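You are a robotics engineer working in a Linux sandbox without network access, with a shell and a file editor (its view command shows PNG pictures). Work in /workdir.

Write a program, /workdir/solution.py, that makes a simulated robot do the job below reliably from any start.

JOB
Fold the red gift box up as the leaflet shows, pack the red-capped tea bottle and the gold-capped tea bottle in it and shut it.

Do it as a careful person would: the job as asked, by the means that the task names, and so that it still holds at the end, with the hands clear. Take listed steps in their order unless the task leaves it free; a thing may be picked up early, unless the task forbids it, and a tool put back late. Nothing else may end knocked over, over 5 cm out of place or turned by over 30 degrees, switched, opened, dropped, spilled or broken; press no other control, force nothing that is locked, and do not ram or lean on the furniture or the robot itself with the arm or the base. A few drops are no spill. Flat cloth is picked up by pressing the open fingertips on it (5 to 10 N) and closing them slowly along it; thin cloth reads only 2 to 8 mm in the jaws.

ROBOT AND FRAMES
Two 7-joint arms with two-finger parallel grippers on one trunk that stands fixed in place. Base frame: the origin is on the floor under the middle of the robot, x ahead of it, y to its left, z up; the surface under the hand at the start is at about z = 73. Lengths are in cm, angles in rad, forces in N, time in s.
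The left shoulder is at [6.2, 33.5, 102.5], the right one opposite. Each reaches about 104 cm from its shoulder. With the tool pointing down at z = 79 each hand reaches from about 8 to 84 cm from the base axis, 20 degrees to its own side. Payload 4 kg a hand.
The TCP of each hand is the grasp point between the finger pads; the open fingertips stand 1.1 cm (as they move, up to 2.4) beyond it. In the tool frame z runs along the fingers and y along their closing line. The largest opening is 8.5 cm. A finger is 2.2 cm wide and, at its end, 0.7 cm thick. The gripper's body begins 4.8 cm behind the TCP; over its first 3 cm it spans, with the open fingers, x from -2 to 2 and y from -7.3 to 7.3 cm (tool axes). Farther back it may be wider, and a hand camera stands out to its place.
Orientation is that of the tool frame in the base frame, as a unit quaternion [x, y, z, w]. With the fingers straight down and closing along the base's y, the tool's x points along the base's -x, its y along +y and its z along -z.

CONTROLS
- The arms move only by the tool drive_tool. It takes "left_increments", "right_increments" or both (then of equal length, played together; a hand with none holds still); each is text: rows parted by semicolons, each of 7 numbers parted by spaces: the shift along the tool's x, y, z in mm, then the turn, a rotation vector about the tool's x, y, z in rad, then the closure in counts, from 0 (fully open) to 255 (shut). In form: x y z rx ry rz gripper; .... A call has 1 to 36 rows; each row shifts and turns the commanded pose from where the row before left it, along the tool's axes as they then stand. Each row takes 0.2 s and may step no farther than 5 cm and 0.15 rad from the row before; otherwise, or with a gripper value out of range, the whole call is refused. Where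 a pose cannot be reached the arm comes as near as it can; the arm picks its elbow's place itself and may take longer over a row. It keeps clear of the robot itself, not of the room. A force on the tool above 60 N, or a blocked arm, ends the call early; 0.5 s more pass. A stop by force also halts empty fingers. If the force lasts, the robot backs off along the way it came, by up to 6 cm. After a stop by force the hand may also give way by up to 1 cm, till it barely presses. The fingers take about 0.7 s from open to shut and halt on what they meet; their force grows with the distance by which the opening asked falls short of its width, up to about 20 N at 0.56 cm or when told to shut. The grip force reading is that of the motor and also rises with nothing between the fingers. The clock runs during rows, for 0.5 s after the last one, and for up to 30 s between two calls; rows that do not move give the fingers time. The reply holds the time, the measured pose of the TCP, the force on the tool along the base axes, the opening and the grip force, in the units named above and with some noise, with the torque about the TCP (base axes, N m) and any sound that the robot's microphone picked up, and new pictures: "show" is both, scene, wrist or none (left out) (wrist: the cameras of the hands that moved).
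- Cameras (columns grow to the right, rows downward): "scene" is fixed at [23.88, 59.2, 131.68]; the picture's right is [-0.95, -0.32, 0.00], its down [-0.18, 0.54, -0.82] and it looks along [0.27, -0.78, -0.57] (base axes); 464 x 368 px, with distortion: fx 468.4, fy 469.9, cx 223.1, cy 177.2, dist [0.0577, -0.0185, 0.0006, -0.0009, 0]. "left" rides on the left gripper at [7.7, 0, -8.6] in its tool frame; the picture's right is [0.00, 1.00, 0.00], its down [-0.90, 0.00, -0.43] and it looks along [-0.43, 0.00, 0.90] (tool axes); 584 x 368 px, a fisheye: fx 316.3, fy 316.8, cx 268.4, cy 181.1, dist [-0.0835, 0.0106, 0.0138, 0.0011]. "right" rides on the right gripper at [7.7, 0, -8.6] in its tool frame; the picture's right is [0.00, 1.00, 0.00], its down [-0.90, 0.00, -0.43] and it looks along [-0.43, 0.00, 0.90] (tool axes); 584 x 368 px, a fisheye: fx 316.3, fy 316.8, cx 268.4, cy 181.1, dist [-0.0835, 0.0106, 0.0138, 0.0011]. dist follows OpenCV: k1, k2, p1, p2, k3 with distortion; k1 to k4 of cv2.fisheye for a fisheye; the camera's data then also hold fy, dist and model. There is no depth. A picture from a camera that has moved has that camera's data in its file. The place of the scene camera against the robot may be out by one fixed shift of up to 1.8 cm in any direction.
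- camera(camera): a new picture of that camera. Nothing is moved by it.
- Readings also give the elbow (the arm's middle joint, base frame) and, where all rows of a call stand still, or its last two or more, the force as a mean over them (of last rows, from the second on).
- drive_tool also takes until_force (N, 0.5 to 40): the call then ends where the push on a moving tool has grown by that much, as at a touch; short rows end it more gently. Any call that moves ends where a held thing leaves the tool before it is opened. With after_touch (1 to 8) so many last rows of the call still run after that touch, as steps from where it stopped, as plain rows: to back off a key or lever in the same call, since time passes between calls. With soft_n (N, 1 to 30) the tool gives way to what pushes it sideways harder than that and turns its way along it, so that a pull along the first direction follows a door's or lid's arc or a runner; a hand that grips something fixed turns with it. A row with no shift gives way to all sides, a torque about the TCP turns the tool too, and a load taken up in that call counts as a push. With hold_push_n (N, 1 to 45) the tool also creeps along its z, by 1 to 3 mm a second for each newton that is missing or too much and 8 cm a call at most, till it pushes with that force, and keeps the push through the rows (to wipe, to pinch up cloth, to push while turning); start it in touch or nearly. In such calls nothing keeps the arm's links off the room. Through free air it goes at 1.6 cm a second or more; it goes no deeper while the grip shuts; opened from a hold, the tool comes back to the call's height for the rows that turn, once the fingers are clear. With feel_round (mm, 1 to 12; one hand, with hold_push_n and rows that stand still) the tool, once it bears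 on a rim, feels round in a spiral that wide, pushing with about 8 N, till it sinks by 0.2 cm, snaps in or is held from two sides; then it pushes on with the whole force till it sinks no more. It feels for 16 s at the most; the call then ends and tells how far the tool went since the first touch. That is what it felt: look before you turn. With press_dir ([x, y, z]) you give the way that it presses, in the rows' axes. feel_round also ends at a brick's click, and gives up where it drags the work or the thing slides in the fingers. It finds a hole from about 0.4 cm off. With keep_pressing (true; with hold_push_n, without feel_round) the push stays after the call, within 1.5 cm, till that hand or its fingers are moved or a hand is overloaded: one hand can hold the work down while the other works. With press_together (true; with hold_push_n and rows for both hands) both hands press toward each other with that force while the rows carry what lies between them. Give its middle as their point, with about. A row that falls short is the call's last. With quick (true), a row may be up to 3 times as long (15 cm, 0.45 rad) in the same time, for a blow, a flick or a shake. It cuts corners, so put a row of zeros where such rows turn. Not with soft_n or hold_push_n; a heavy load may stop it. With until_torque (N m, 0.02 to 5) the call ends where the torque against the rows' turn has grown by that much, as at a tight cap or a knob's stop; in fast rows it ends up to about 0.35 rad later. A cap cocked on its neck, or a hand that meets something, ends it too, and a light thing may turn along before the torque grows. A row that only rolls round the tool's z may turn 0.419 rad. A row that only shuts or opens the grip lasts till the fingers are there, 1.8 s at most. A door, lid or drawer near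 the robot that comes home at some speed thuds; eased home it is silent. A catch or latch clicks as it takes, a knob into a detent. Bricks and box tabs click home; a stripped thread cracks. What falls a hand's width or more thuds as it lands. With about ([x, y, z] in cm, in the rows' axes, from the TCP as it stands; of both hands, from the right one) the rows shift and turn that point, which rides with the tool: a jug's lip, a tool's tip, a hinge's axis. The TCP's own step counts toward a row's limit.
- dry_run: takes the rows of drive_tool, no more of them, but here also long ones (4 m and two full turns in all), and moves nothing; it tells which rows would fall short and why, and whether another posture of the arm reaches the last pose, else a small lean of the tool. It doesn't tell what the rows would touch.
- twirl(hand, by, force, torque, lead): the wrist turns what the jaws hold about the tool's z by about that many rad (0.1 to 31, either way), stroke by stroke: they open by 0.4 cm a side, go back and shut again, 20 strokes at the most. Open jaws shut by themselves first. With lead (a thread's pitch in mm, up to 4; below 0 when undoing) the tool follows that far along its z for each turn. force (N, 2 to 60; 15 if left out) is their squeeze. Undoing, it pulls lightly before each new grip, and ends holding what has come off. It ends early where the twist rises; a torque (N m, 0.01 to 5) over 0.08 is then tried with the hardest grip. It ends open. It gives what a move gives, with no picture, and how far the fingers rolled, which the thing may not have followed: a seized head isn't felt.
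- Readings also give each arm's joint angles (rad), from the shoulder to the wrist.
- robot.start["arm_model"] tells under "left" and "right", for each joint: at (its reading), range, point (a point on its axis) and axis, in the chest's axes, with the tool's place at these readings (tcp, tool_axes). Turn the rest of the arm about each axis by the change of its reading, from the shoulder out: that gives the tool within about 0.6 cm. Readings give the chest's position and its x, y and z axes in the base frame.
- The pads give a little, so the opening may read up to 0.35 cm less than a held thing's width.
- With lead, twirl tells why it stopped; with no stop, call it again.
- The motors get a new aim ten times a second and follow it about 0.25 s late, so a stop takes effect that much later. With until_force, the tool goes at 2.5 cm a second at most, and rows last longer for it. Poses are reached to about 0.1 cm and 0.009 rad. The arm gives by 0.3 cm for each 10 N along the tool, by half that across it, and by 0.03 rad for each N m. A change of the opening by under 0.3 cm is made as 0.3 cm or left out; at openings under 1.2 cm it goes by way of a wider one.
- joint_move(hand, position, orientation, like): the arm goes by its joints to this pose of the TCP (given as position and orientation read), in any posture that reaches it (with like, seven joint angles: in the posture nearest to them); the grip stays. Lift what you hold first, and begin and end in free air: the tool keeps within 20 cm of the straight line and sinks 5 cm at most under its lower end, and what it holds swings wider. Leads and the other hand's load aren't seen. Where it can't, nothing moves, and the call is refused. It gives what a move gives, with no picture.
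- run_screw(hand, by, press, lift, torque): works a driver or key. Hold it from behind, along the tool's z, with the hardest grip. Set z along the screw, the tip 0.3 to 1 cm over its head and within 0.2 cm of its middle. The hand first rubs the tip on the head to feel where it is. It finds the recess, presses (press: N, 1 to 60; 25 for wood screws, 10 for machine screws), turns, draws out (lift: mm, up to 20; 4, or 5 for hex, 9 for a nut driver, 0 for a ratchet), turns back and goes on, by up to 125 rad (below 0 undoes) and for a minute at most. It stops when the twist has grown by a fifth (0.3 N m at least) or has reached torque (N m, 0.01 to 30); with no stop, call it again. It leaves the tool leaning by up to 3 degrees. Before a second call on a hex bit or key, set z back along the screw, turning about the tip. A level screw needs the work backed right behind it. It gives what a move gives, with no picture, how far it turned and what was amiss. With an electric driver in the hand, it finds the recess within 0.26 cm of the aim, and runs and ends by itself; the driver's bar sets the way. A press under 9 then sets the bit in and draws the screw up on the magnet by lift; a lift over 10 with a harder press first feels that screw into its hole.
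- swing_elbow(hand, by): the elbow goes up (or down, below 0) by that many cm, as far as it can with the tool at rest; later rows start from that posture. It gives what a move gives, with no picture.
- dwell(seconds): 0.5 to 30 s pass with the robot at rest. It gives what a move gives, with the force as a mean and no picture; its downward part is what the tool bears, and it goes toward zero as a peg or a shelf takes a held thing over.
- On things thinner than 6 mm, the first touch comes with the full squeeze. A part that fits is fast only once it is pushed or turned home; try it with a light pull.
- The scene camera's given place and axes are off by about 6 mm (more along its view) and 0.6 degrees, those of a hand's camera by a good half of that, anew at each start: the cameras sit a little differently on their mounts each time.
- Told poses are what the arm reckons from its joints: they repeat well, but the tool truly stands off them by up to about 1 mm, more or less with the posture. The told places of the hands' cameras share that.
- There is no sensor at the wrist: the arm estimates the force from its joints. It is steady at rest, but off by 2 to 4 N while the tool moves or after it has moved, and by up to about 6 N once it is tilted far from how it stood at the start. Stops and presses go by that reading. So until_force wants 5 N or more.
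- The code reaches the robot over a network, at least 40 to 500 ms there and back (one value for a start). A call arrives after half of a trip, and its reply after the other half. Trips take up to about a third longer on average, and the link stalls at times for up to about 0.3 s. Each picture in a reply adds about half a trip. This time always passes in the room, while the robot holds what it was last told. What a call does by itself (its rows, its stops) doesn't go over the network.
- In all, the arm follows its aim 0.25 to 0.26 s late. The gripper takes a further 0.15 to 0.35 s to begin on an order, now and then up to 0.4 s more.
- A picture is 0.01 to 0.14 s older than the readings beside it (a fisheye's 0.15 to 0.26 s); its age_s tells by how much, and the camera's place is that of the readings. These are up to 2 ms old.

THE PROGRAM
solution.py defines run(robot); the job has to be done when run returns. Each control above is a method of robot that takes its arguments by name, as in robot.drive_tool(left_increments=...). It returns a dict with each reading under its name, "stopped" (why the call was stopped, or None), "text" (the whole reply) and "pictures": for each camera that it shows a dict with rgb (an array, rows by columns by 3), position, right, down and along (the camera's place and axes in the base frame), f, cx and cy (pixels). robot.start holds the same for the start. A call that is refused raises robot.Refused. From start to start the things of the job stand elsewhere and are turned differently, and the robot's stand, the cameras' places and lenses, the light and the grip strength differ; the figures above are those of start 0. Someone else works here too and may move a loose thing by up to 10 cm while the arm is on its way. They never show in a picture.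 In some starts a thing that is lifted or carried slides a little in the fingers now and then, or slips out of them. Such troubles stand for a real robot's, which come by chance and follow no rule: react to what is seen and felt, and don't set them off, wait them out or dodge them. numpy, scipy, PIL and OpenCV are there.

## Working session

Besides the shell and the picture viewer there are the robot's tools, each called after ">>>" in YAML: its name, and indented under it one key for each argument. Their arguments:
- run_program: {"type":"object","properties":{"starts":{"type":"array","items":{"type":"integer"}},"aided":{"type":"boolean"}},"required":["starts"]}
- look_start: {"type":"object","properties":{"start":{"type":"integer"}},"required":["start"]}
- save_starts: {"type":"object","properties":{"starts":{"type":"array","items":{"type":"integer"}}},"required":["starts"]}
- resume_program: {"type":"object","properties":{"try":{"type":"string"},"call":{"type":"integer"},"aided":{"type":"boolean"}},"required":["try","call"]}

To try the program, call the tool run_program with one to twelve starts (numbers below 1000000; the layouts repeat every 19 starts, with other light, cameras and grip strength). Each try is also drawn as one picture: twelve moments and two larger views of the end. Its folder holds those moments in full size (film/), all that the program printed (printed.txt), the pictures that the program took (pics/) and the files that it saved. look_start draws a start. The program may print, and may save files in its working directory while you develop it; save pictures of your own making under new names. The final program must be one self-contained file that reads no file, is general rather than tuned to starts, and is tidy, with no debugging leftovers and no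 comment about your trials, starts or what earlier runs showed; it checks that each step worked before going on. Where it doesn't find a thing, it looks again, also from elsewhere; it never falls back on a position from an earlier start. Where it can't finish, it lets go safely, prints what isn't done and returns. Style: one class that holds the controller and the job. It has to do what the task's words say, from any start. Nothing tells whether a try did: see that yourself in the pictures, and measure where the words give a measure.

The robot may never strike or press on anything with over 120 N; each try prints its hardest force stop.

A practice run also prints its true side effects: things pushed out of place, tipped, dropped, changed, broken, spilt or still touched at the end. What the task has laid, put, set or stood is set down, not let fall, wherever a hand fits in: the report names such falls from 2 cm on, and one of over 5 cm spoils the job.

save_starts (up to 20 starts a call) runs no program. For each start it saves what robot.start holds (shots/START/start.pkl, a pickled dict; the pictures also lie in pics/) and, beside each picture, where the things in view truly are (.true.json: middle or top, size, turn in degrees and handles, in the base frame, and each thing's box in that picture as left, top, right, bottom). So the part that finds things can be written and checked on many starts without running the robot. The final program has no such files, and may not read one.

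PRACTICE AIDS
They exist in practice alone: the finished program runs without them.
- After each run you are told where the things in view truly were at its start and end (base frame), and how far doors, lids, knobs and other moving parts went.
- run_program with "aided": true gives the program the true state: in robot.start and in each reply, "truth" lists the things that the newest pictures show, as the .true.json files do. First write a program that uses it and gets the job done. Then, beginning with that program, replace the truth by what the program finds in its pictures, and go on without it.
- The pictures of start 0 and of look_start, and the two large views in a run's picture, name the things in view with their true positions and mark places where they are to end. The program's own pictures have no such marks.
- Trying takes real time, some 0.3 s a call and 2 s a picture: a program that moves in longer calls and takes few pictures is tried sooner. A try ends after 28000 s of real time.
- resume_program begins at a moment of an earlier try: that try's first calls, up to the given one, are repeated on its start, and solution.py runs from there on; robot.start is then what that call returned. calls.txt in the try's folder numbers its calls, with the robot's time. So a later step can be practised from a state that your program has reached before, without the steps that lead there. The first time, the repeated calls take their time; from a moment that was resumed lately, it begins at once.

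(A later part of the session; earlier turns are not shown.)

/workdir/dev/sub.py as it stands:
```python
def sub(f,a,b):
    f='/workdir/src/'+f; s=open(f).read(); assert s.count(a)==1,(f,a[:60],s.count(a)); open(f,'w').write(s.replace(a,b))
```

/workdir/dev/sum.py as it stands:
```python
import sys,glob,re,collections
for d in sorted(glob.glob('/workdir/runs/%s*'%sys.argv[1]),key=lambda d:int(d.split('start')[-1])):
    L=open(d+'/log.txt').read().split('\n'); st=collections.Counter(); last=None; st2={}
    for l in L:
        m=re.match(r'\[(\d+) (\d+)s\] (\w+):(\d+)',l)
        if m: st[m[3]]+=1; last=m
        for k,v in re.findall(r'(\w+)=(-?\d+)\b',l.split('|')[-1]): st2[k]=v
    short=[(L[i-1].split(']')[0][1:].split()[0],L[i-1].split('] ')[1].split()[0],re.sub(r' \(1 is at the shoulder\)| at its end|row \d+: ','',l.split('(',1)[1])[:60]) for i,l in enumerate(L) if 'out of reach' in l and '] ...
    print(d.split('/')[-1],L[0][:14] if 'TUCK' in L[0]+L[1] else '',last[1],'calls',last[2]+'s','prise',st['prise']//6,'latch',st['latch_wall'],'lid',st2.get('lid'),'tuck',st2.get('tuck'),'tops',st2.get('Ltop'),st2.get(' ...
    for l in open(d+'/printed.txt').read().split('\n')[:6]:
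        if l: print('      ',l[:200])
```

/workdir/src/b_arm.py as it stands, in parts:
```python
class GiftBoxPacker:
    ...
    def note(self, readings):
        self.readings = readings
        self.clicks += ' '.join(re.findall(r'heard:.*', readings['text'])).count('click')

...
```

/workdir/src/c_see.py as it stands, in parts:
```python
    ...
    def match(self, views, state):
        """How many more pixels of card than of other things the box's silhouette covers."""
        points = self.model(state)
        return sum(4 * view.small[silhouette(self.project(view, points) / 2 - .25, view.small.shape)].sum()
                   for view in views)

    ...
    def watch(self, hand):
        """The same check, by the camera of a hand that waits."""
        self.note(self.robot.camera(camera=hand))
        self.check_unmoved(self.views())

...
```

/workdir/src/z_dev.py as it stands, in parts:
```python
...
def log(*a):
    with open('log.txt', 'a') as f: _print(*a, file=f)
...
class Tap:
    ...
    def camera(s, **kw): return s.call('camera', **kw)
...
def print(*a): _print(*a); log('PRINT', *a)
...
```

```bash
cd /workdir; python3 - <<'E'
import sys; sys.path.insert(0,'dev')
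from sub import sub
sub('c_see.py',"""        self.note(self.robot.camera(camera=hand))
""","""        self.readings = {**self.readings, 'pictures': self.robot.camera(camera=hand)['pictures']}
""")
E
for s in 104 166 212; do echo == $s; grep -E "V box|V bottle" runs/059_start$s/log.txt | cut -c1-170; done; tail -n 12 runs/059_start212/log.txt; cat runs/059_start212/printed.txt | tail -n 12
```

```text
== 104
    V box 42.8,0.9,275.4 err 0.11 0.05 0.4 agree 0.63
    V bottle gold 0.38 [ 70.38 -25.38   0.     0.  ] err 0.24
    V bottle red 0.55 [49.2 37.4  0.   0. ] err 0.28
    V bottle gold 0.35 [ 70.53 -25.38   0.     0.  ] err 0.11
    V bottle gold 0.48 [ 62.85 -44.15   0.     0.  ] err 0.29
    V bottle red 0.44 [49.5 37.4  0.   0. ] err 0.22
    V bottle red 0.53 [62.85 45.    0.    0.  ] err 0.21
    V box 42.6,0.8,275.5 err -0.05 0.01 0.5 agree 0.69
    V box 45.3,1.0,275.5 err -0.07 0.03 0.5 agree 0.69
    V box 45.8,0.9,277.0 err -0.11 -0.02 0.0 agree 0.72 fwall=-4(0)
    V box 46.3,0.8,278.1 err -0.12 -0.03 0.1 agree 0.68 fwall=-2(0)
    V box 46.7,0.7,279.0 err -0.11 -0.02 -0.0 agree 0.69 fwall=-2(0)
    V box 47.2,0.6,280.0 err -0.14 -0.02 0.0 agree 0.76 fwall=79(77)
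    V box 37.8,6.0,270.4 err -0.09 -0.02 0.4 agree 0.77
    V box 37.5,5.5,272.8 err -0.10 -0.05 -0.2 agree 0.79 tuck=0(0)
    V box 37.2,4.9,275.3 err -0.12 -0.02 0.3 agree 0.80 tuck=0(1)
    V box 36.9,4.4,277.3 err -0.11 -0.02 0.3 agree 0.78 tuck=84(83)
    V box 37.0,4.5,276.5 err -0.07 -0.03 0.5 agree 0.78 Lwing=92(92)
    V box 37.1,4.4,277.0 err -0.09 0.01 -0.0 agree 0.78 Rwing=95(93)
    V box 37.1,4.4,277.1 err -0.07 -0.06 0.1 agree 0.86 bwall=77(76)
    V box 49.9,-0.1,270.2 err -0.09 -0.09 0.2 agree 0.90
    V box 50.0,-0.1,270.2 err -0.12 -0.02 0.2 agree 0.89 Rbear=92(86) Rfear=90(86)
    V box 50.0,-0.1,270.2 err -0.11 -0.06 0.2 agree 0.90 Lbear=89(89) Lfear=90(88)
    V box 50.0,0.0,270.3 err -0.06 -0.06 0.3 agree 0.90 Rin=64(57)
    V box 50.2,0.2,270.1 err -0.05 -0.01 0.1 agree 0.85 Rout=42(41) Rin=99(91)
    V box 50.1,-0.3,269.8 err -0.15 -0.17 0.8 agree 0.81 lid=-69(-66) Lbear=91(80)
    V box 50.4,-0.4,270.6 err -0.03 -0.01 -0.4 agree 0.85 Lbear=91(80) Rout=88(90)
    V box 50.4,-0.6,270.0 err -0.02 0.01 -0.0 agree 0.85 Lin=63(58)
    V box 50.7,-0.7,270.3 err -0.01 -0.13 0.3 agree 0.83 Lout=40(41) Lin=97(92)
    V box 50.8,-0.7,269.8 err 0.02 -0.06 -0.2 agree 0.90 Lout=88(90)
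    V bottle gold 0.35 [ 63.  -44.3   0.    0. ] err 0.10
== 166
    V box 49.7,4.6,147.7 err 0.68 -0.40 -0.3 agree 0.39
    V box 49.6,4.6,147.7 err 0.64 -0.39 -0.3 agree 0.37
    V box 48.3,4.8,147.7 err -0.73 -0.20 -0.3 agree 0.69
    V bottle gold 0.44 [ 36.85 -30.45   0.     0.  ] err 0.16
    V bottle red 0.43 [53.85 32.15  0.    0.  ] err 0.16
    V bottle gold 0.38 [ 36.55 -30.6    0.     0.  ] err 0.18
    V bottle gold 0.48 [ 63.08 -44.45   0.     0.  ] err 0.13
    V bottle red 0.44 [53.85 32.3   0.    0.  ] err 0.05
    V bottle red 0.49 [63.   44.92  0.    0.  ] err 0.08
    V box 49.1,4.9,147.4 err 0.08 -0.09 -0.6 agree 0.64
    V box 49.1,4.9,147.3 err -0.02 -0.14 0.3 agree 0.70 fwall=81(80)
    V box 34.9,5.9,269.4 err -0.11 -0.08 -0.6 agree 0.77
    V box 34.5,5.4,271.8 err -0.08 0.01 -0.2 agree 0.76 tuck=85(84)
    V box 34.6,5.4,271.5 err -0.12 -0.03 -0.5 agree 0.79 Lwing=95(94)
    V box 34.7,5.3,272.0 err -0.09 -0.10 0.0 agree 0.80 Rwing=95(94)
    V box 34.6,5.4,272.0 err -0.07 -0.02 0.0 agree 0.86 bwall=77(76)
    V box 50.0,-0.1,269.7 err -0.02 0.00 -0.3 agree 0.85
    V box 50.0,-0.2,269.8 err -0.00 -0.07 -0.2 agree 0.84 Rbear=90(86) Rfear=89(87)
    V box 50.1,-0.1,269.7 err -0.04 0.01 -0.3 agree 0.85 Lbear=90(89) Lfear=94(89)
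    V box 50.1,-0.0,269.9 err 0.01 -0.01 -0.1 agree 0.82 Rin=64(59)
    V box 50.2,0.2,269.7 err 0.02 -0.02 -0.3 agree 0.82 Rout=40(41) Rin=102(92)
    V box 50.3,-0.4,270.1 err -0.11 -0.25 0.1 agree 0.74 lid=-70(-68)
    V box 50.6,-0.5,271.2 err -0.06 -0.02 0.2 agree 0.80 Lfear=95(83) Rout=88(90)
    V box 50.7,-0.6,270.8 err -0.03 -0.04 -0.2 agree 0.85 Lin=64(59) Lfear=94(84)
    V box 50.9,-0.7,270.9 err 0.00 -0.11 -0.1 agree 0.78 Lout=42(42) Lin=96(92)
    V box 51.3,-0.7,271.6 err 0.01 -0.07 -0.4 agree 0.89 Lout=89(90)
    V bottle gold 0.36 [ 63.23 -44.6    0.     0.  ] err 0.10
== 212
    V box 44.5,3.0,238.6 err 0.07 -0.23 -0.4 agree 0.67
    V bottle gold 0.38 [ 65.55 -23.55   0.     0.  ] err 0.07
    V bottle red 0.51 [58.05 42.95  0.    0.  ] err 0.25
    V bottle gold 0.36 [ 65.85 -23.62   0.     0.  ] err 0.28
    V bottle gold 0.46 [ 62.85 -39.45   0.     0.  ] err 0.07
    V bottle red 0.43 [58.05 43.1   0.    0.  ] err 0.11
    V bottle red 0.48 [63.   44.85  0.    0.  ] err 0.15
    V box 44.5,3.1,238.7 err 0.07 -0.06 -0.3 agree 0.70
    V box 44.9,3.0,237.7 err 0.05 -0.08 -0.3 agree 0.76 fwall=80(78)
    V box 38.1,5.9,270.1 err 0.05 -0.05 0.1 agree 0.79
    V box 37.8,5.5,272.1 err 0.03 -0.10 0.1 agree 0.77 tuck=85(83)
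    V box 37.9,5.6,271.4 err 0.04 -0.06 0.4 agree 0.77 Lwing=94(93)
    V box 38.0,5.6,271.9 err 0.02 -0.01 -0.1 agree 0.79 Rwing=95(94)
    V box 38.0,5.6,272.1 err 0.02 -0.06 0.1 agree 0.88 bwall=77(76)
    V box 50.1,-0.1,269.8 err -0.03 -0.09 -0.2 agree 0.88
    V box 50.1,-0.1,269.8 err 0.04 -0.13 -0.2 agree 0.91 Rbear=94(88) Rfear=90(87)
    V box 50.1,-0.1,269.8 err 0.05 -0.11 -0.2 agree 0.89 Lbear=89(90) Lfear=92(89)
    V box 50.2,-0.0,269.9 err 0.07 -0.10 -0.1 agree 0.89 Rin=64(60)
    V box 50.3,0.2,269.5 err -0.02 0.03 -0.5 agree 0.88 Rout=40(41) Rin=102(93)
    V box 50.5,-0.3,269.1 err 0.16 -0.14 0.1 agree 0.80 lid=-71(-70)
    V box 50.4,-0.4,270.4 err 0.01 -0.10 0.4 agree 0.91 Rout=94(90) Rtop=0(87)
    V box 50.6,-0.6,270.4 err 0.16 -0.16 0.4 agree 0.84 Lin=63(59) Rtop=0(87)
    V box 50.6,-0.7,270.3 err 0.11 -0.09 0.3 agree 0.79 Lout=42(42) Lin=91(93) Rtop=0(87)
    V box 50.8,-0.8,269.3 err 0.02 -0.02 0.3 agree 0.92 Lout=89(90) Rtop=0(86)
    V bottle gold 0.36 [ 63.   -39.45   0.     0.  ] err 0.21
[332 1012s] straighten:342 L(-17.4 -3.0 31.6) F(2 0 -0) | 
[333 1013s] straighten:342 R(17.5 4.1 32.3) F(2 -1 0) | 
[334 1015s] take:570 L(-17.4 -3.0 31.6) F(2 1 -1) R(17.6 4.0 32.3) F(1 -2 0) | 
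    V box 50.8,-0.8,269.3 err 0.02 -0.02 0.3 agree 0.92 Lout=89(90) Rtop=0(86)
[335 1018s] hover:1033 R(38.5 12.5 25.7) F(1 -2 -0) | 
    V bottle gold 0.36 [ 63.   -39.45   0.     0.  ] err 0.21
[336 1021s] carry:1057 R(38.5 12.7 13.8) F(1 -1 -0) | 
[337 1023s] carry:1058 R(38.5 12.7 12.6) F(2 -1 0) o3.96 | 
[338 1025s] carry:1061 R(38.5 12.7 13.3) F(1 -2 -3) o3.96 | gol@62.8,-39.4,81.0
[339 1028s] carry:1065 R(15.1 -0.4 13.5) F(1 -2 -3) o3.96 | gol@49.9,-15.9,81.1
[340 0s] watch:600 | 
   ! taken
    s.record('views'); return super().views()
                              ~~~~~~~~~~~~~^^
  File "solution.py", line 373, in views
    hidden = cv2.dilate((~card & (red < 66)).astype(np.uint8), np.ones((5, 5))) & ~card | self.fingertips(view)
                                                                                          ~~~~~~~~~~~~~~~^^^^^^
  File "solution.py", line 389, in fingertips
    (position, turn), opening = self.pose(view.hand), self.opening(view.hand)
                                ~~~~~~~~~^^^^^^^^^^^
  File "solution.py", line 252, in pose
    turn = Rotation.from_quat(self.readings[hand + '_orientation']).as_matrix()
                              ~~~~~~~~~~~~~^^^^^^^^^^^^^^^^^^^^^^^
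KeyError: 'left_orientation'
```

```bash
cd /workdir; grep -n -E "^\[" runs/059_start104/log.txt | sed -n '38,72p;84,100p' | cut -d: -f2- | cut -c1-170; echo; grep -E "^\[" runs/059_start104/log.txt | sed -n '122,160p' | cut -c1-170
```

```text
[38 88s] set_down:1052 L(-42.1 24.5 13.0) F(-0 -0 1) o6.00 | red@62.9,45.2,80.3
[39 89s] set_down:1053 L(-42.1 24.4 22.0) F(1 -0 -1) o6.00 | 
[40 92s] rise:335 L(-32.7 10.4 37.7) F(-0 -1 0) R(35.5 3.7 37.8) F(0 1 -0) | 
[41 94s] straighten:342 L(-32.7 10.3 37.8) F(1 1 -0) | 
[42 95s] straighten:342 R(35.5 3.8 37.8) F(1 1 0) | 
[43 96s] take:570 L(-32.7 10.3 37.7) F(1 1 0) R(35.5 3.8 37.8) F(1 1 0) | 
[44 99s] rise:335 L(-18.3 -2.8 31.6) F(1 1 0) R(17.1 1.0 32.4) F(3 2 -1) | 
[45 101s] straighten:342 L(-18.4 -2.8 31.5) F(-0 1 -0) | 
[46 102s] straighten:342 R(17.2 1.1 32.4) F(3 2 -0) | 
[47 103s] take:570 L(-18.4 -2.8 31.5) F(-0 1 -0) R(17.2 1.1 32.4) F(3 2 -0) | 
[48 106s] approach:595 R(-0.1 -3.1 16.3) F(1 0 -2) o6.99 | 
[49 107s] drag_blank:682 R(-0.0 -3.0 1.8) F(1 2 -1) o6.99 | 
[50 111s] drag_blank:683 R(0.0 -0.1 0.2) F(1 -1 6) o7.07 | @45.4,1.0,-85
[51 113s] drag_blank:684 R(0.3 -0.0 16.4) F(1 1 -2) o6.99 | 
[52 115s] rise:335 L(-18.3 -2.8 31.5) F(-1 0 -0) R(17.2 1.1 32.5) F(3 2 0) | 
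[53 116s] straighten:342 L(-18.3 -2.8 31.6) F(-1 0 -0) | 
[54 117s] straighten:342 R(17.2 1.1 32.4) F(4 2 0) | 
[55 118s] take:570 L(-18.3 -2.8 31.6) F(-1 0 -0) R(17.2 1.1 32.4) F(4 2 0) | 
[56 121s] approach:595 L(-0.0 2.0 20.0) F(2 -1 -0) R(11.0 -16.0 22.0) F(0 1 -0) | 
[57 123s] hold:633 L(-0.1 2.0 2.3) F(0 -1 -0) | 
[58 125s] hold:634 L(0.1 2.1 0.7) F(-6 -8 29) | 
[59 128s] prise:645 R(5.0 -15.7 1.0) F(1 0 -2) | 
[60 130s] prise:646 R(5.2 -13.9 -0.1) F(2 -8 3) | @45.8,0.9,-84
[61 132s] prise:647 R(5.2 -13.9 0.2) F(3 -6 -2) | fwall=2
[62 133s] prise:648 R(5.0 -15.4 0.4) F(1 2 -1) | 
[63 136s] prise:649 R(5.1 -13.7 -0.0) F(1 -10 1) | @46.0,0.9,-83 fwall=0
[64 141s] prise:650 R(5.0 -10.3 5.5) F(0 1 -2) | 
[65 146s] crease:662 R(4.9 -3.4 4.4) F(1 2 -1) | 
[66 152s] crease:663 | 
[67 155s] crease:665 R(5.0 -12.3 14.1) F(1 1 -1) | 
[68 157s] fold_front_wall:693 R(11.1 -13.0 20.1) F(-1 2 -2) | 
[69 158s] fold_front_wall:694 L(-0.0 2.0 7.9) F(-0 0 0) | 
[70 159s] fold_front_wall:694 L(-0.0 2.0 14.9) F(2 1 -1) | 
[71 162s] rise:335 L(-18.4 -2.9 31.6) F(1 1 -1) R(17.2 1.0 32.4) F(2 2 0) | 
[72 163s] straighten:342 L(-18.3 -2.9 31.5) F(2 1 -1) | 
[84 191s] crease:662 R(5.0 -3.4 4.3) F(2 0 -2) | 
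[85 198s] crease:663 | 
[86 201s] crease:665 R(5.0 -12.3 14.0) F(0 2 -3) | 
[87 202s] fold_front_wall:693 R(10.9 -13.0 20.0) F(1 1 -0) | 
[88 203s] fold_front_wall:694 L(-0.0 2.1 8.0) F(1 -1 -0) | 
[89 205s] fold_front_wall:694 L(0.0 2.0 14.8) F(1 1 -1) | 
[90 209s] rise:335 L(-18.5 -2.3 31.6) F(1 0 -2) R(17.1 0.6 32.5) F(3 1 -0) | 
[91 210s] straighten:342 L(-18.5 -2.3 31.6) F(1 0 -2) | 
[92 211s] straighten:342 R(17.1 0.6 32.4) F(3 1 -0) | 
[93 212s] take:570 L(-18.5 -2.3 31.6) F(1 0 -2) R(17.1 0.6 32.4) F(3 1 -0) | 
[94 215s] approach:595 L(0.0 2.0 20.0) F(1 -1 0) J6=1.85 R(11.0 -16.0 22.0) F(1 1 -2) | 
[95 217s] hold:633 L(0.0 1.9 2.4) F(-0 -1 0) | 
[96 219s] hold:634 L(0.1 1.9 0.7) F(-6 -6 27) | 
[97 221s] prise:645 R(5.0 -15.9 1.1) F(1 0 -0) | 
[98 224s] prise:646 R(5.1 -14.0 -0.1) F(3 -8 2) | @46.7,0.7,-81
[99 226s] prise:647 R(5.1 -14.0 0.3) F(2 -7 -3) | fwall=3
[100 227s] prise:648 R(5.0 -15.4 0.4) F(1 1 -1) | fwall=1

[122 292s] crease:663 | 
[123 295s] crease:665 R(5.0 -12.3 14.1) F(1 -0 -2) | fwall=77
[124 296s] fold_front_wall:693 R(11.0 -12.9 20.0) F(1 -1 -1) | 
[125 298s] fold_front_wall:694 L(0.0 2.0 8.9) F(0 -1 0) | 
[126 298s] fold_front_wall:694 L(0.0 2.0 14.9) F(0 -0 1) | 
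[127 302s] rise:335 L(-18.8 -1.7 31.5) F(0 0 -1) R(16.8 -0.0 32.4) F(2 -0 0) | 
[128 303s] straighten:342 L(-18.8 -1.7 31.6) F(-0 -0 -1) | 
[129 304s] straighten:342 R(16.9 0.0 32.4) F(2 -0 -0) | 
[130 305s] take:570 L(-18.8 -1.6 31.5) F(-0 -0 -1) R(16.9 0.0 32.4) F(2 -0 -0) | 
[131 309s] approach:595 R(5.0 -9.0 15.9) F(1 1 -2) o3.99 | 
[132 311s] slide_box:713 R(4.9 -7.2 3.1) F(1 1 -1) o3.99 | 
[133 312s] slide_box:714 R(5.0 -7.1 3.0) F(2 2 -1) o0.27 | @47.1,0.6,-80 fwall=82
[134 316s] slide_box:717 R(-3.2 -16.0 3.1) F(1 -0 -1) o0.27 | @37.9,6.0,-90
[135 318s] slide_box:719 R(5.0 -7.1 3.1) F(1 0 -2) o3.99 | fwall=77
[136 319s] slide_box:720 R(5.0 -9.0 16.0) F(2 1 -2) o3.99 | 
[137 323s] rise:335 L(-17.4 -4.5 31.5) F(1 -0 -2) R(17.6 2.7 32.5) F(2 2 0) | 
[138 324s] straighten:342 L(-17.3 -4.5 31.6) F(1 -1 -2) | 
[139 327s] straighten:342 R(17.6 2.7 32.4) F(3 2 -1) | 
[140 328s] take:570 L(-17.3 -4.5 31.6) F(2 -1 -2) R(17.6 2.7 32.4) F(3 2 -1) | 
[141 331s] approach:595 L(-12.0 30.0 14.0) F(0 -1 -0) R(8.0 8.0 20.0) F(1 2 -1) | 
[142 333s] hold:633 R(2.5 18.3 2.3) F(1 2 -2) | 
[143 335s] hold:634 R(2.4 18.3 0.7) F(6 -6 24) | 
[144 337s] prise:645 L(-3.9 34.8 1.0) F(0 1 -1) | 
[145 340s] prise:646 L(-4.2 33.4 0.3) F(-3 11 0) | @37.8,5.8,-88 tuck=3
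[146 341s] prise:647 L(-4.3 33.3 0.6) F(-2 11 -1) | tuck=7
[147 343s] prise:648 L(-4.0 34.6 0.4) F(0 -1 0) | tuck=0
[148 345s] prise:649 L(-4.3 33.1 0.2) F(-2 14 -0) | @37.6,5.5,-87 tuck=3
[149 351s] prise:650 L(-4.0 29.9 5.0) F(1 1 -1) | tuck=0
[150 355s] crease:662 L(-4.0 22.8 3.0) F(-1 0 -0) | 
[151 361s] crease:663 | 
[152 364s] crease:665 L(-4.0 31.5 13.9) F(0 -1 -0) | 
[153 367s] crease_tuck:727 L(-16.0 26.0 18.0) F(1 0 -1) R(2.4 18.2 14.8) F(0 1 -1) | 
[154 370s] rise:335 L(-17.5 4.0 31.6) F(1 1 -2) R(17.5 11.1 32.4) F(2 1 -1) | 
[155 371s] straighten:342 L(-17.5 4.1 31.6) F(1 1 -2) | 
[156 372s] straighten:342 R(17.5 11.1 32.4) F(2 2 -0) | 
[157 373s] take:570 L(-17.5 4.1 31.6) F(0 1 -2) R(17.5 11.1 32.4) F(2 2 -1) | 
[158 376s] approach:595 L(-12.1 30.0 14.0) F(-1 -1 -0) R(8.0 8.0 19.9) F(1 1 -0) | 
[159 379s] hold:633 R(2.4 18.3 2.3) F(2 1 -1) | 
[160 381s] hold:634 R(2.4 18.3 0.7) F(5 -5 24) | 
```

```bash
cd /workdir; grep -E "^\[|   !" runs/059_start97/log.txt | sed -n '44,66p' | cut -c1-200; grep -E "latch_wall|   ! heard" runs/059_start97/log.txt | cut -c1-120 | head -70
```

```text
[44 105s] rise:335 L(-17.7 -4.1 31.5) F(-0 1 0) R(17.4 2.2 32.5) F(2 1 -0) | 
[45 108s] straighten:342 L(-17.7 -4.0 31.6) F(1 1 1) | 
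[46 109s] straighten:342 R(17.5 2.2 32.5) F(1 -1 -1) | 
[47 110s] take:570 L(-17.7 -4.0 31.6) F(1 1 1) R(17.5 2.2 32.5) F(1 -1 -1) | 
[48 113s] approach:595 L(0.1 2.0 20.0) F(-0 2 1) J6=1.87 R(11.0 -16.0 22.1) F(-1 0 1) | 
[49 115s] hold:633 L(-0.0 2.0 2.3) F(-0 2 1) | 
[50 117s] hold:634 L(0.0 2.0 0.8) F(-7 -7 30) | 
[51 120s] prise:645 R(5.0 -15.7 1.0) F(-1 0 1) | 
[52 123s] prise:646 R(5.0 -14.0 -0.0) F(2 -10 5) | @46.7,5.3,-88
[53 124s] prise:647 R(5.0 -13.9 0.3) F(1 -7 -0) | fwall=2
[54 126s] prise:648 R(5.1 -15.4 0.4) F(1 -1 -0) | 
[55 128s] prise:649 R(5.0 -13.9 -0.0) F(-1 -12 4) | @46.8,5.3,-87
[56 134s] prise:650 R(5.0 -10.7 5.5) F(-0 -7 3) | fwall=58
[57 136s] crease:662 R(4.9 -7.3 5.5) F(1 -2 1) | fwall=89
   ! right hand out of reach, approached as far as the arm can: row 8 (row 8: the arm would meet the other arm; short by 0.4 cm and 0.0 rad)
[58 137s] crease:662 R(4.9 -7.3 5.5) F(1 -2 1) | 
   ! right hand out of reach, approached as far as the arm can: row 1 (row 1: the arm would meet the other arm; short by 1.1 cm and 0.0 rad)
[59 143s] withdraw:359 L(0.0 3.5 18.9) F(-0 1 1) J6=1.89 R(5.0 -7.2 25.4) F(-0 0 1) | @47.2,5.4,-87 fwall=48
[60 146s] rise:335 L(-17.7 -4.1 31.6) F(1 1 0) R(17.6 2.4 32.4) F(0 -1 -1) | 
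[61 147s] straighten:342 L(-17.7 -4.1 31.6) F(1 1 1) | 
[62 148s] straighten:342 R(17.4 2.2 32.4) F(0 0 -0) | 
[63 149s] take:570 L(-17.7 -4.1 31.6) F(1 1 1) R(17.5 2.2 32.4) F(0 0 -0) | 
[64 152s] approach:595 L(0.0 2.1 20.0) F(-0 2 1) J6=1.88 R(11.0 -15.9 22.0) F(1 -1 1) | 
[270 733s] latch_wall:916 R(9.3 0.5 2.3) F(1 -1 7) o1.79 | @50.6,-0.2,-90 Rtop=51 bwall=84 fwall=84
[271 735s] latch_wall:917 R(9.4 0.5 2.3) F(1 -1 6) o1.00 | @50.5,-0.2,-89 t1 Rtop=58
[272 737s] latch_wall:919 R(9.4 0.6 2.2) F(4 -5 25) o0.96 | @50.5,-0.1,-89 Rin=119 Rtop=61
[273 739s] latch_wall:919 R(9.4 0.6 2.1) F(5 -7 35) o0.96 | Rin=112 Rtop=68
[274 740s] latch_wall:919 R(9.4 0.6 2.0) F(6 -7 39) o0.96 | Rin=107 Rtop=73
[275 742s] latch_wall:919 R(9.5 0.5 1.9) F(3 -1 6) o1.04 | Rin=94 Rtop=87 bwall=87 fwall=88
   ! heard: click, click
[276 744s] latch_wall:919 R(9.6 0.7 1.9) F(1 -2 8) o1.04 | @50.7,-0.3,-89 Rin=92 Rtop=89
[277 745s] latch_wall:919 R(9.5 0.8 1.9) F(1 -1 4) o1.04 | Rin=90
[278 747s] latch_wall:919 R(9.5 0.8 1.9) F(2 -1 7) o1.04 | Rtop=90
[279 748s] latch_wall:919 R(9.6 0.9 1.9) F(1 -2 6) o1.00 | @50.9,-0.3,-89
[280 750s] latch_wall:919 R(9.6 0.9 1.9) F(1 -1 5) o1.00 | 
[281 752s] latch_wall:919 R(9.7 0.9 1.9) F(2 -2 5) o1.00 | 
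[282 753s] latch_wall:919 R(9.6 0.9 1.9) F(2 -1 4) o1.00 | Rin=89
[283 755s] latch_wall:919 R(9.6 0.9 1.9) F(2 -2 7) o1.00 | 
[284 756s] latch_wall:919 R(9.6 0.8 1.9) F(1 -2 5) o1.00 | @50.8,-0.3,-90
[285 758s] latch_wall:919 R(9.6 0.8 1.9) F(1 -1 5) o1.00 | @50.7,-0.3,-89 Rtop=92
[286 760s] latch_wall:919 R(9.6 0.7 1.9) F(1 -3 7) o1.00 | 
[287 761s] latch_wall:919 R(9.6 0.8 1.8) F(2 -1 7) o1.00 | 
[288 763s] latch_wall:919 R(9.6 0.8 1.9) F(1 -1 6) o1.00 | 
[289 764s] latch_wall:919 R(9.6 0.7 1.9) F(2 -3 6) o1.00 | @50.7,-0.3,-90
[290 766s] latch_wall:919 R(9.6 0.6 1.9) F(1 -3 7) o1.00 | 
[291 767s] latch_wall:919 R(9.6 0.7 1.9) F(2 -3 8) o1.00 | 
[292 769s] latch_wall:919 R(9.6 0.6 1.9) F(2 -4 7) o0.96 | 
[293 770s] latch_wall:919 R(9.6 0.7 1.9) F(2 -2 6) o0.96 | 
[294 772s] latch_wall:919 R(9.6 0.7 1.9) F(2 -1 7) o0.96 | 
[295 774s] latch_wall:919 R(9.6 0.6 1.9) F(2 -2 7) o0.96 | 
[296 775s] latch_wall:919 R(9.6 0.7 1.9) F(3 -0 6) o0.96 | 
[297 777s] latch_wall:919 R(9.6 0.7 1.9) F(2 -3 7) o0.96 | 
[298 778s] latch_wall:919 R(9.6 0.6 1.9) F(0 -2 4) o0.96 | 
[299 780s] latch_wall:919 R(9.6 0.7 1.9) F(3 -1 6) o0.96 | 
[300 782s] latch_wall:919 R(9.6 0.7 1.9) F(1 -2 5) o0.96 | 
[301 783s] latch_wall:919 R(9.6 0.6 1.9) F(2 -2 6) o0.96 | 
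[302 785s] latch_wall:919 R(9.6 0.7 1.9) F(3 -1 6) o0.96 | 
[303 786s] latch_wall:919 R(9.5 0.6 1.8) F(1 -3 6) o0.96 | 
[304 788s] latch_wall:919 R(9.5 0.5 1.9) F(2 -3 5) o0.96 | @50.5,-0.2,-90
[305 789s] latch_wall:919 R(9.5 0.6 1.9) F(3 -4 8) o0.96 | 
[306 791s] latch_wall:919 R(9.5 0.6 1.8) F(2 -4 7) o0.96 | 
[307 793s] latch_wall:919 R(9.5 0.6 1.8) F(1 -2 8) o0.96 | 
[308 794s] latch_wall:919 R(9.5 0.5 1.8) F(2 -1 6) o0.96 | 
[309 796s] latch_wall:919 R(9.4 0.6 1.8) F(1 -3 6) o0.96 | 
[310 797s] latch_wall:919 R(9.4 0.6 1.8) F(1 -3 7) o0.96 | 
[311 799s] latch_wall:919 R(9.4 0.5 1.8) F(0 -1 7) o0.96 | 
[312 801s] latch_wall:919 R(9.4 0.6 1.8) F(2 -2 7) o0.96 | @50.5,0.0,-90
[313 802s] latch_wall:919 R(9.3 0.6 1.8) F(9 -8 45) o0.92 | 
[314 805s] latch_wall:922 | @50.4,0.0,-89
[315 807s] latch_wall:923 R(9.2 0.6 2.0) F(1 0 5) o1.00 | @50.4,0.1,-89 t1
[316 809s] latch_wall:927 R(9.2 0.6 2.7) F(1 0 -1) o4.00 | @50.3,0.0,-90
[317 810s] latch_wall:928 R(9.2 -3.9 8.9) F(0 -0 -1) o4.00 | 
[318 812s] latch_wall:929 R(20.0 -4.0 17.9) F(1 -0 1) o4.00 | lid=-65
[375 968s] latch_wall:916 L(-9.1 0.4 2.3) F(1 -1 9) o1.79 | Lin=118 Ltop=53
[376 970s] latch_wall:917 L(-9.3 0.5 2.3) F(-1 0 12) o1.08 | @50.6,0.1,-91 Lin=122 Ltop=55
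[377 972s] latch_wall:919 L(-9.4 0.5 2.2) F(-3 -2 30) o1.00 | Lin=120 Ltop=58
[378 974s] latch_wall:919 L(-9.4 0.5 2.1) F(-2 -4 40) o1.00 | Lin=110 Ltop=70
[379 975s] latch_wall:919 L(-9.4 0.5 2.0) F(-3 -6 43) o1.04 | Lin=102 Ltop=78
[380 977s] latch_wall:919 L(-9.5 0.5 1.9) F(-2 -0 6) o1.00 | @50.7,0.1,-90 Lin=99 Ltop=81 bwall=89
   ! heard: click, click
[381 978s] latch_wall:919 L(-9.4 0.7 1.9) F(-6 -5 50) o0.96 | @50.7,0.1,-91 Lin=90 Ltop=90
[382 982s] latch_wall:922 | fwall=89
[383 983s] latch_wall:923 L(-9.4 0.6 1.9) F(-3 1 5) o1.00 | @50.7,0.1,-91 t1
[384 985s] latch_wall:927 L(-9.2 0.6 2.7) F(-1 1 0) o4.04 | @50.6,0.0,-91
[385 986s] latch_wall:928 L(-9.3 -4.1 8.8) F(-0 3 1) o4.04 J4=2.34 | 
[386 989s] latch_wall:929 L(-19.9 -4.2 17.8) F(-0 2 1) o4.04 J5=-2.98 | 
```

```bash
cd /workdir; grep -n -A14 "^\[275 " runs/059_start97/log.txt | cut -c1-260; grep -c "left the tool" runs/05[6-9]*/log.txt | awk -F: '{printf "%s:%s ", substr($1,6,12), $2}'
```

```text
320:[275 742s] latch_wall:919 R(9.5 0.5 1.9) F(3 -1 6) o1.04 | Rin=94 Rtop=87 bwall=87 fwall=88
321-   ! heard: click, click
322-   ! stopped in row 4 (right hand): the held thing left the tool; the commanded pose is now the measured one
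323-[276 744s] latch_wall:919 R(9.6 0.7 1.9) F(1 -2 8) o1.04 | @50.7,-0.3,-89 Rin=92 Rtop=89
324-   ! stopped in row 1 (right hand): the held thing left the tool; the commanded pose is now the measured one
325-[277 745s] latch_wall:919 R(9.5 0.8 1.9) F(1 -1 4) o1.04 | Rin=90
326-   ! stopped in row 1 (right hand): the held thing left the tool; the commanded pose is now the measured one
327-[278 747s] latch_wall:919 R(9.5 0.8 1.9) F(2 -1 7) o1.04 | Rtop=90
328-   ! stopped in row 1 (right hand): the held thing left the tool; the commanded pose is now the measured one
329-[279 748s] latch_wall:919 R(9.6 0.9 1.9) F(1 -2 6) o1.00 | @50.9,-0.3,-89
330-   ! stopped in row 1 (right hand): the held thing left the tool; the commanded pose is now the measured one
331-[280 750s] latch_wall:919 R(9.6 0.9 1.9) F(1 -1 5) o1.00 | 
332-   ! stopped in row 1 (right hand): the held thing left the tool; the commanded pose is now the measured one
333-[281 752s] latch_wall:919 R(9.7 0.9 1.9) F(2 -2 5) o1.00 | 
334-   ! stopped in row 1 (right hand): the held thing left the tool; the commanded pose is now the measured one
057_start0/l:0 058_start0/l:9 058_start1/l:9 058_start12/:10 058_start13/:10 058_start15/:11 058_start16/:15 058_start17/:11 058_start18/:13 058_start3/l:11 058_start4/l:14 058_start6/l:12 058_start7/l:15 059_start104:12 059_start124:10 059_start144:8 059_start166:14 059_start171:9 059_start191:18 059_start212:9 059_start232:8 059_start252:32 059_start274:10 059_start300:11 059_start97/:50 
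```

```bash
cd /workdir; for r in 053 054 055 056 057 058; do python3 dev/sum.py $r 2>/dev/null | grep -E "^0" | awk '{printf "%s:%s ", $1, $6}'; echo; done
```

```text
053_start5:0 
054_start0:0 
055_start0:387s 055_start1:389s 055_start2:1144s 055_start3:408s 055_start4:353s 055_start5:984s 055_start6:246s 055_start7:443s 055_start8:962s 055_start9:408s 055_start10:348s 055_start11:744s 

057_start0:0 
058_start0:1055s 058_start1:1105s 058_start3:1297s 058_start4:1079s 058_start6:1164s 058_start7:1068s 058_start12:1184s 058_start13:1112s 058_start15:1197s 058_start16:1020s 058_start17:1129s 058_start18:1136s 
```

```bash
cd /workdir; for r in 055 056 058; do python3 dev/sum.py $r 2>/dev/null | grep -E "^0" | sed -E 's/ +/ /g' | awk '{for(i=1;i<=NF;i++) if($i=="prise") printf "%s:%s ", $1, $(i+1)}'; echo; done; grep -n -B3 -A12 "left the tool" runs/059_start252/log.txt | grep -E "^[0-9]+.\[" | cut -c1-150 | sed -n '1,200p' | grep latch | head -40
```

```text
055_start0:4 055_start1:4 055_start2:6 055_start3:4 055_start4:4 055_start5:6 055_start6:4 055_start7:6 055_start8:6 055_start9:5 055_start10:4 055_start11:5 

058_start0:6 058_start1:6 058_start3:6 058_start4:6 058_start6:6 058_start7:7 058_start12:6 058_start13:6 058_start15:6 058_start16:6 058_start17:7 058_start18:6 
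294-[255 736s] latch_wall:919 R(9.4 0.6 2.2) F(3 -6 24) o0.96 | @50.5,-0.3,-89 Rin=119 Rtop=60
295-[256 738s] latch_wall:919 R(9.3 0.6 2.1) F(4 -8 34) o0.99 | Rin=110 Rtop=70
296-[257 740s] latch_wall:919 R(9.4 0.5 2.0) F(0 -1 3) o0.99 | 
298-[258 741s] latch_wall:919 R(9.3 0.8 2.0) F(6 -7 40) o0.99 | Rin=104 Rtop=76
299-[259 743s] latch_wall:919 R(9.2 0.8 1.9) F(1 -1 3) o0.99 | @50.7,-0.1,-89 Rin=95 Rtop=86 bwall=87 fwall=88
302-[260 745s] latch_wall:919 R(9.3 0.9 1.9) F(0 -2 5) o0.99 | @50.8,-0.2,-88 Rin=93 Rtop=88
304-[261 746s] latch_wall:919 R(9.3 0.9 1.9) F(0 -2 6) o0.99 | 
306-[262 748s] latch_wall:919 R(9.3 0.9 1.9) F(1 -1 6) o0.99 | @50.8,-0.2,-89
308-[263 750s] latch_wall:919 R(9.3 0.9 1.9) F(1 -2 4) o0.99 | @50.7,-0.2,-88 Rin=90 Rtop=90
310-[264 752s] latch_wall:919 R(9.4 0.9 1.9) F(1 -2 6) o0.99 | 
312-[265 754s] latch_wall:919 R(9.4 0.9 1.8) F(1 -1 6) o0.99 | @50.8,-0.2,-89
314-[266 755s] latch_wall:919 R(9.4 0.9 1.8) F(1 -2 4) o0.99 | 
316-[267 757s] latch_wall:919 R(9.4 0.8 1.8) F(1 -1 6) o0.99 | 
318-[268 759s] latch_wall:919 R(9.4 0.8 1.8) F(0 -1 7) o0.99 | 
320-[269 760s] latch_wall:919 R(9.3 0.8 1.8) F(2 -2 5) o0.99 | @50.6,-0.2,-89
322-[270 762s] latch_wall:919 R(9.3 0.7 1.8) F(-0 -2 6) o0.99 | 
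324-[271 764s] latch_wall:919 R(9.4 0.7 1.8) F(1 -3 7) o0.99 | Rin=88 Rtop=92
326-[272 766s] latch_wall:919 R(9.3 0.7 1.8) F(0 -2 7) o0.99 | 
328-[273 767s] latch_wall:919 R(9.3 0.6 1.8) F(0 -1 6) o0.99 | 
330-[274 769s] latch_wall:919 R(9.2 0.7 1.8) F(3 -1 6) o0.99 | 
332-[275 771s] latch_wall:919 R(9.3 0.6 1.8) F(-0 -1 6) o0.99 | @50.4,-0.1,-89
334-[276 773s] latch_wall:919 R(9.3 0.6 1.8) F(2 -3 7) o0.99 | 
336-[277 774s] latch_wall:919 R(9.3 0.5 1.8) F(1 -1 7) o0.99 | 
338-[278 776s] latch_wall:919 R(9.2 0.5 1.8) F(1 -2 2) o0.96 | 
340-[279 778s] latch_wall:919 R(9.2 0.5 1.8) F(1 -1 7) o0.99 | 
342-[280 779s] latch_wall:919 R(9.2 0.6 1.8) F(7 -6 45) o0.96 | 
343-[281 783s] latch_wall:922 | @50.3,0.0,-88
344-[282 784s] latch_wall:923 R(9.2 0.6 2.0) F(-1 1 4) o0.99 | @50.3,-0.1,-88 t1
345-[283 786s] latch_wall:927 R(9.2 0.6 2.7) F(-0 1 -0) o4.03 | @50.3,-0.1,-89
346-[284 788s] latch_wall:928 R(9.2 -4.0 8.9) F(-0 1 -1) o4.03 | 
347-[285 790s] latch_wall:929 R(20.0 -4.1 17.9) F(0 -2 -0) o4.03 | lid=-64
416-[346 963s] latch_wall:922 | Lin=93 Ltop=88
418-[347 964s] latch_wall:923 L(-9.4 0.4 1.8) F(0 -1 6) o0.99 | @50.8,-0.3,-89 fwall=89
420-[348 966s] latch_wall:923 L(-9.4 0.5 1.9) F(1 -0 5) o0.96 | 
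422-[349 967s] latch_wall:923 L(-9.3 0.5 1.9) F(2 -0 3) o0.96 | 
423-[350 969s] latch_wall:927 L(-9.3 0.5 2.8) F(0 1 2) o4.08 | bwall=89
424-[351 970s] latch_wall:928 L(-9.3 -4.0 8.9) F(1 1 1) o4.08 | 
425-[352 972s] latch_wall:929 L(-19.9 -4.1 18.1) F(2 1 0) o4.08 J5=-3.00 | 
```

```bash
cd /workdir; python3 - <<'E'
import glob,re,collections
mx=collections.defaultdict(list)
for d in glob.glob('runs/05[89]*'):
    L=open(d+'/log.txt').read().split('\n'); site=None; run=0; prev=None
    calls=[]
    for l in L:
        m=re.match(r'\[(\d+) (\d+)s\] (\w+):(\d+)',l)
        if m: calls.append([m[3],False])
        elif 'left the tool' in l: calls[-1][1]=True
    run=0
    for i,(s,st) in enumerate(calls):
        if st: run+=1
        else:
            if run: mx[calls[i-1][0]].append(run)
            run=0
for k,v in mx.items(): print(k,sorted(v)[::-1][:12],len(v))
E
grep -E "^\[" runs/059_start191/log.txt | grep -E "prise:6(46|47|49|50)" | cut -c1-130 | head -16;  grep -E "^\[" runs/059_start232/log.txt | grep -E "prise:6(46|47|49|50)" | cut -c1-130 | head -16
```

```text
crease_tuck [1, 1, 1, 1, 1] 5
crease_wing [1, 1, 1, 1, 1, 1, 1, 1, 1, 1, 1, 1] 48
fold_ears [1, 1, 1, 1, 1, 1, 1, 1, 1, 1, 1, 1] 48
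raise_inner_wall [1, 1, 1, 1, 1, 1, 1, 1, 1, 1, 1, 1] 48
raise_outer_wall [1, 1, 1, 1, 1, 1, 1, 1, 1, 1, 1, 1] 48
latch_wall [38, 21, 8, 6, 4, 3, 2, 2, 2, 2, 1, 1] 38
fold_front_wall [1, 1, 1, 1, 1, 1, 1] 7
roll_wall [1, 1, 1, 1, 1, 1, 1, 1, 1, 1, 1] 11
[52 125s] prise:646 L(-5.0 -14.5 -0.1) F(-0 -13 1) | 
[53 127s] prise:647 L(-5.0 -14.5 0.3) F(-1 -13 -1) | fwall=2
[55 131s] prise:649 L(-5.1 -14.2 -0.1) F(-2 -14 1) | @49.0,3.0,-179 fwall=0
[56 137s] prise:650 L(-5.1 -10.7 5.6) F(-2 -4 -0) | fwall=63
[81 210s] prise:646 L(-4.4 33.5 0.3) F(-1 14 -2) | @34.8,5.9,-89 tuck=4
[82 212s] prise:647 L(-4.4 33.5 0.8) F(-3 14 -0) | tuck=8
[84 215s] prise:649 L(-4.4 33.2 0.3) F(-1 14 -1) | @34.6,5.5,-88 tuck=4
[85 221s] prise:650 L(-4.0 29.8 5.1) F(1 -0 -1) | @34.5,5.5,-87 tuck=1
[99 259s] prise:646 L(-4.3 33.5 0.3) F(-1 12 -0) | @34.4,5.3,-86 tuck=4
[100 260s] prise:647 L(-4.3 33.5 0.8) F(-1 12 -1) | tuck=8
[102 265s] prise:649 L(-4.4 33.2 0.3) F(-2 14 -2) | @34.2,5.0,-85 tuck=6
[103 271s] prise:650 L(-4.2 30.1 5.0) F(-1 4 -2) | tuck=62
[116 306s] prise:646 L(-15.4 21.5 -0.1) F(-13 -1 1) | 
[117 308s] prise:647 L(-15.4 21.5 0.3) F(-13 0 -1) | Lwing=4
[119 311s] prise:649 L(-15.3 21.5 -0.0) F(-14 0 5) | @34.3,5.1,-86
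[120 317s] prise:650 L(-12.1 21.6 5.0) F(-6 2 6) | Lwing=64
[52 111s] prise:646 R(5.1 -14.2 -0.0) F(1 -13 6) | @49.8,-1.1,-45
[53 112s] prise:647 R(5.1 -14.2 0.2) F(2 -11 -2) | fwall=2
[55 116s] prise:649 R(5.1 -14.0 -0.0) F(1 -16 7) | @50.0,-1.0,-44
[56 121s] prise:650 R(5.0 -10.7 5.4) F(2 -6 -1) | fwall=60
[80 178s] prise:646 L(-4.3 33.4 0.3) F(-1 14 -2) | @37.9,5.8,-89 tuck=3
[81 179s] prise:647 L(-4.4 33.3 0.7) F(-3 13 -2) | tuck=7
[83 183s] prise:649 L(-4.3 33.1 0.2) F(-1 13 -1) | @37.7,5.4,-87 tuck=3
[84 188s] prise:650 L(-4.0 29.8 5.1) F(-0 1 -2) | tuck=0
[97 224s] prise:646 L(-4.3 33.4 0.3) F(-1 12 -2) | @37.6,5.2,-86 tuck=3
[98 225s] prise:647 L(-4.3 33.4 0.7) F(-1 12 -3) | tuck=7
[100 228s] prise:649 L(-4.4 33.2 0.3) F(-2 11 -1) | @37.4,4.9,-85 tuck=6
[101 234s] prise:650 L(-4.2 30.1 5.1) F(-2 5 -3) | tuck=62
[114 268s] prise:646 L(-15.4 21.5 -0.1) F(-12 -2 1) | 
[115 269s] prise:647 L(-15.3 21.6 0.3) F(-11 -2 -1) | Lwing=4
[117 273s] prise:649 L(-15.3 21.6 -0.1) F(-16 -0 -1) | @37.5,5.0,-86
[118 279s] prise:650 L(-12.1 21.6 5.0) F(-6 -1 4) | Lwing=64
```

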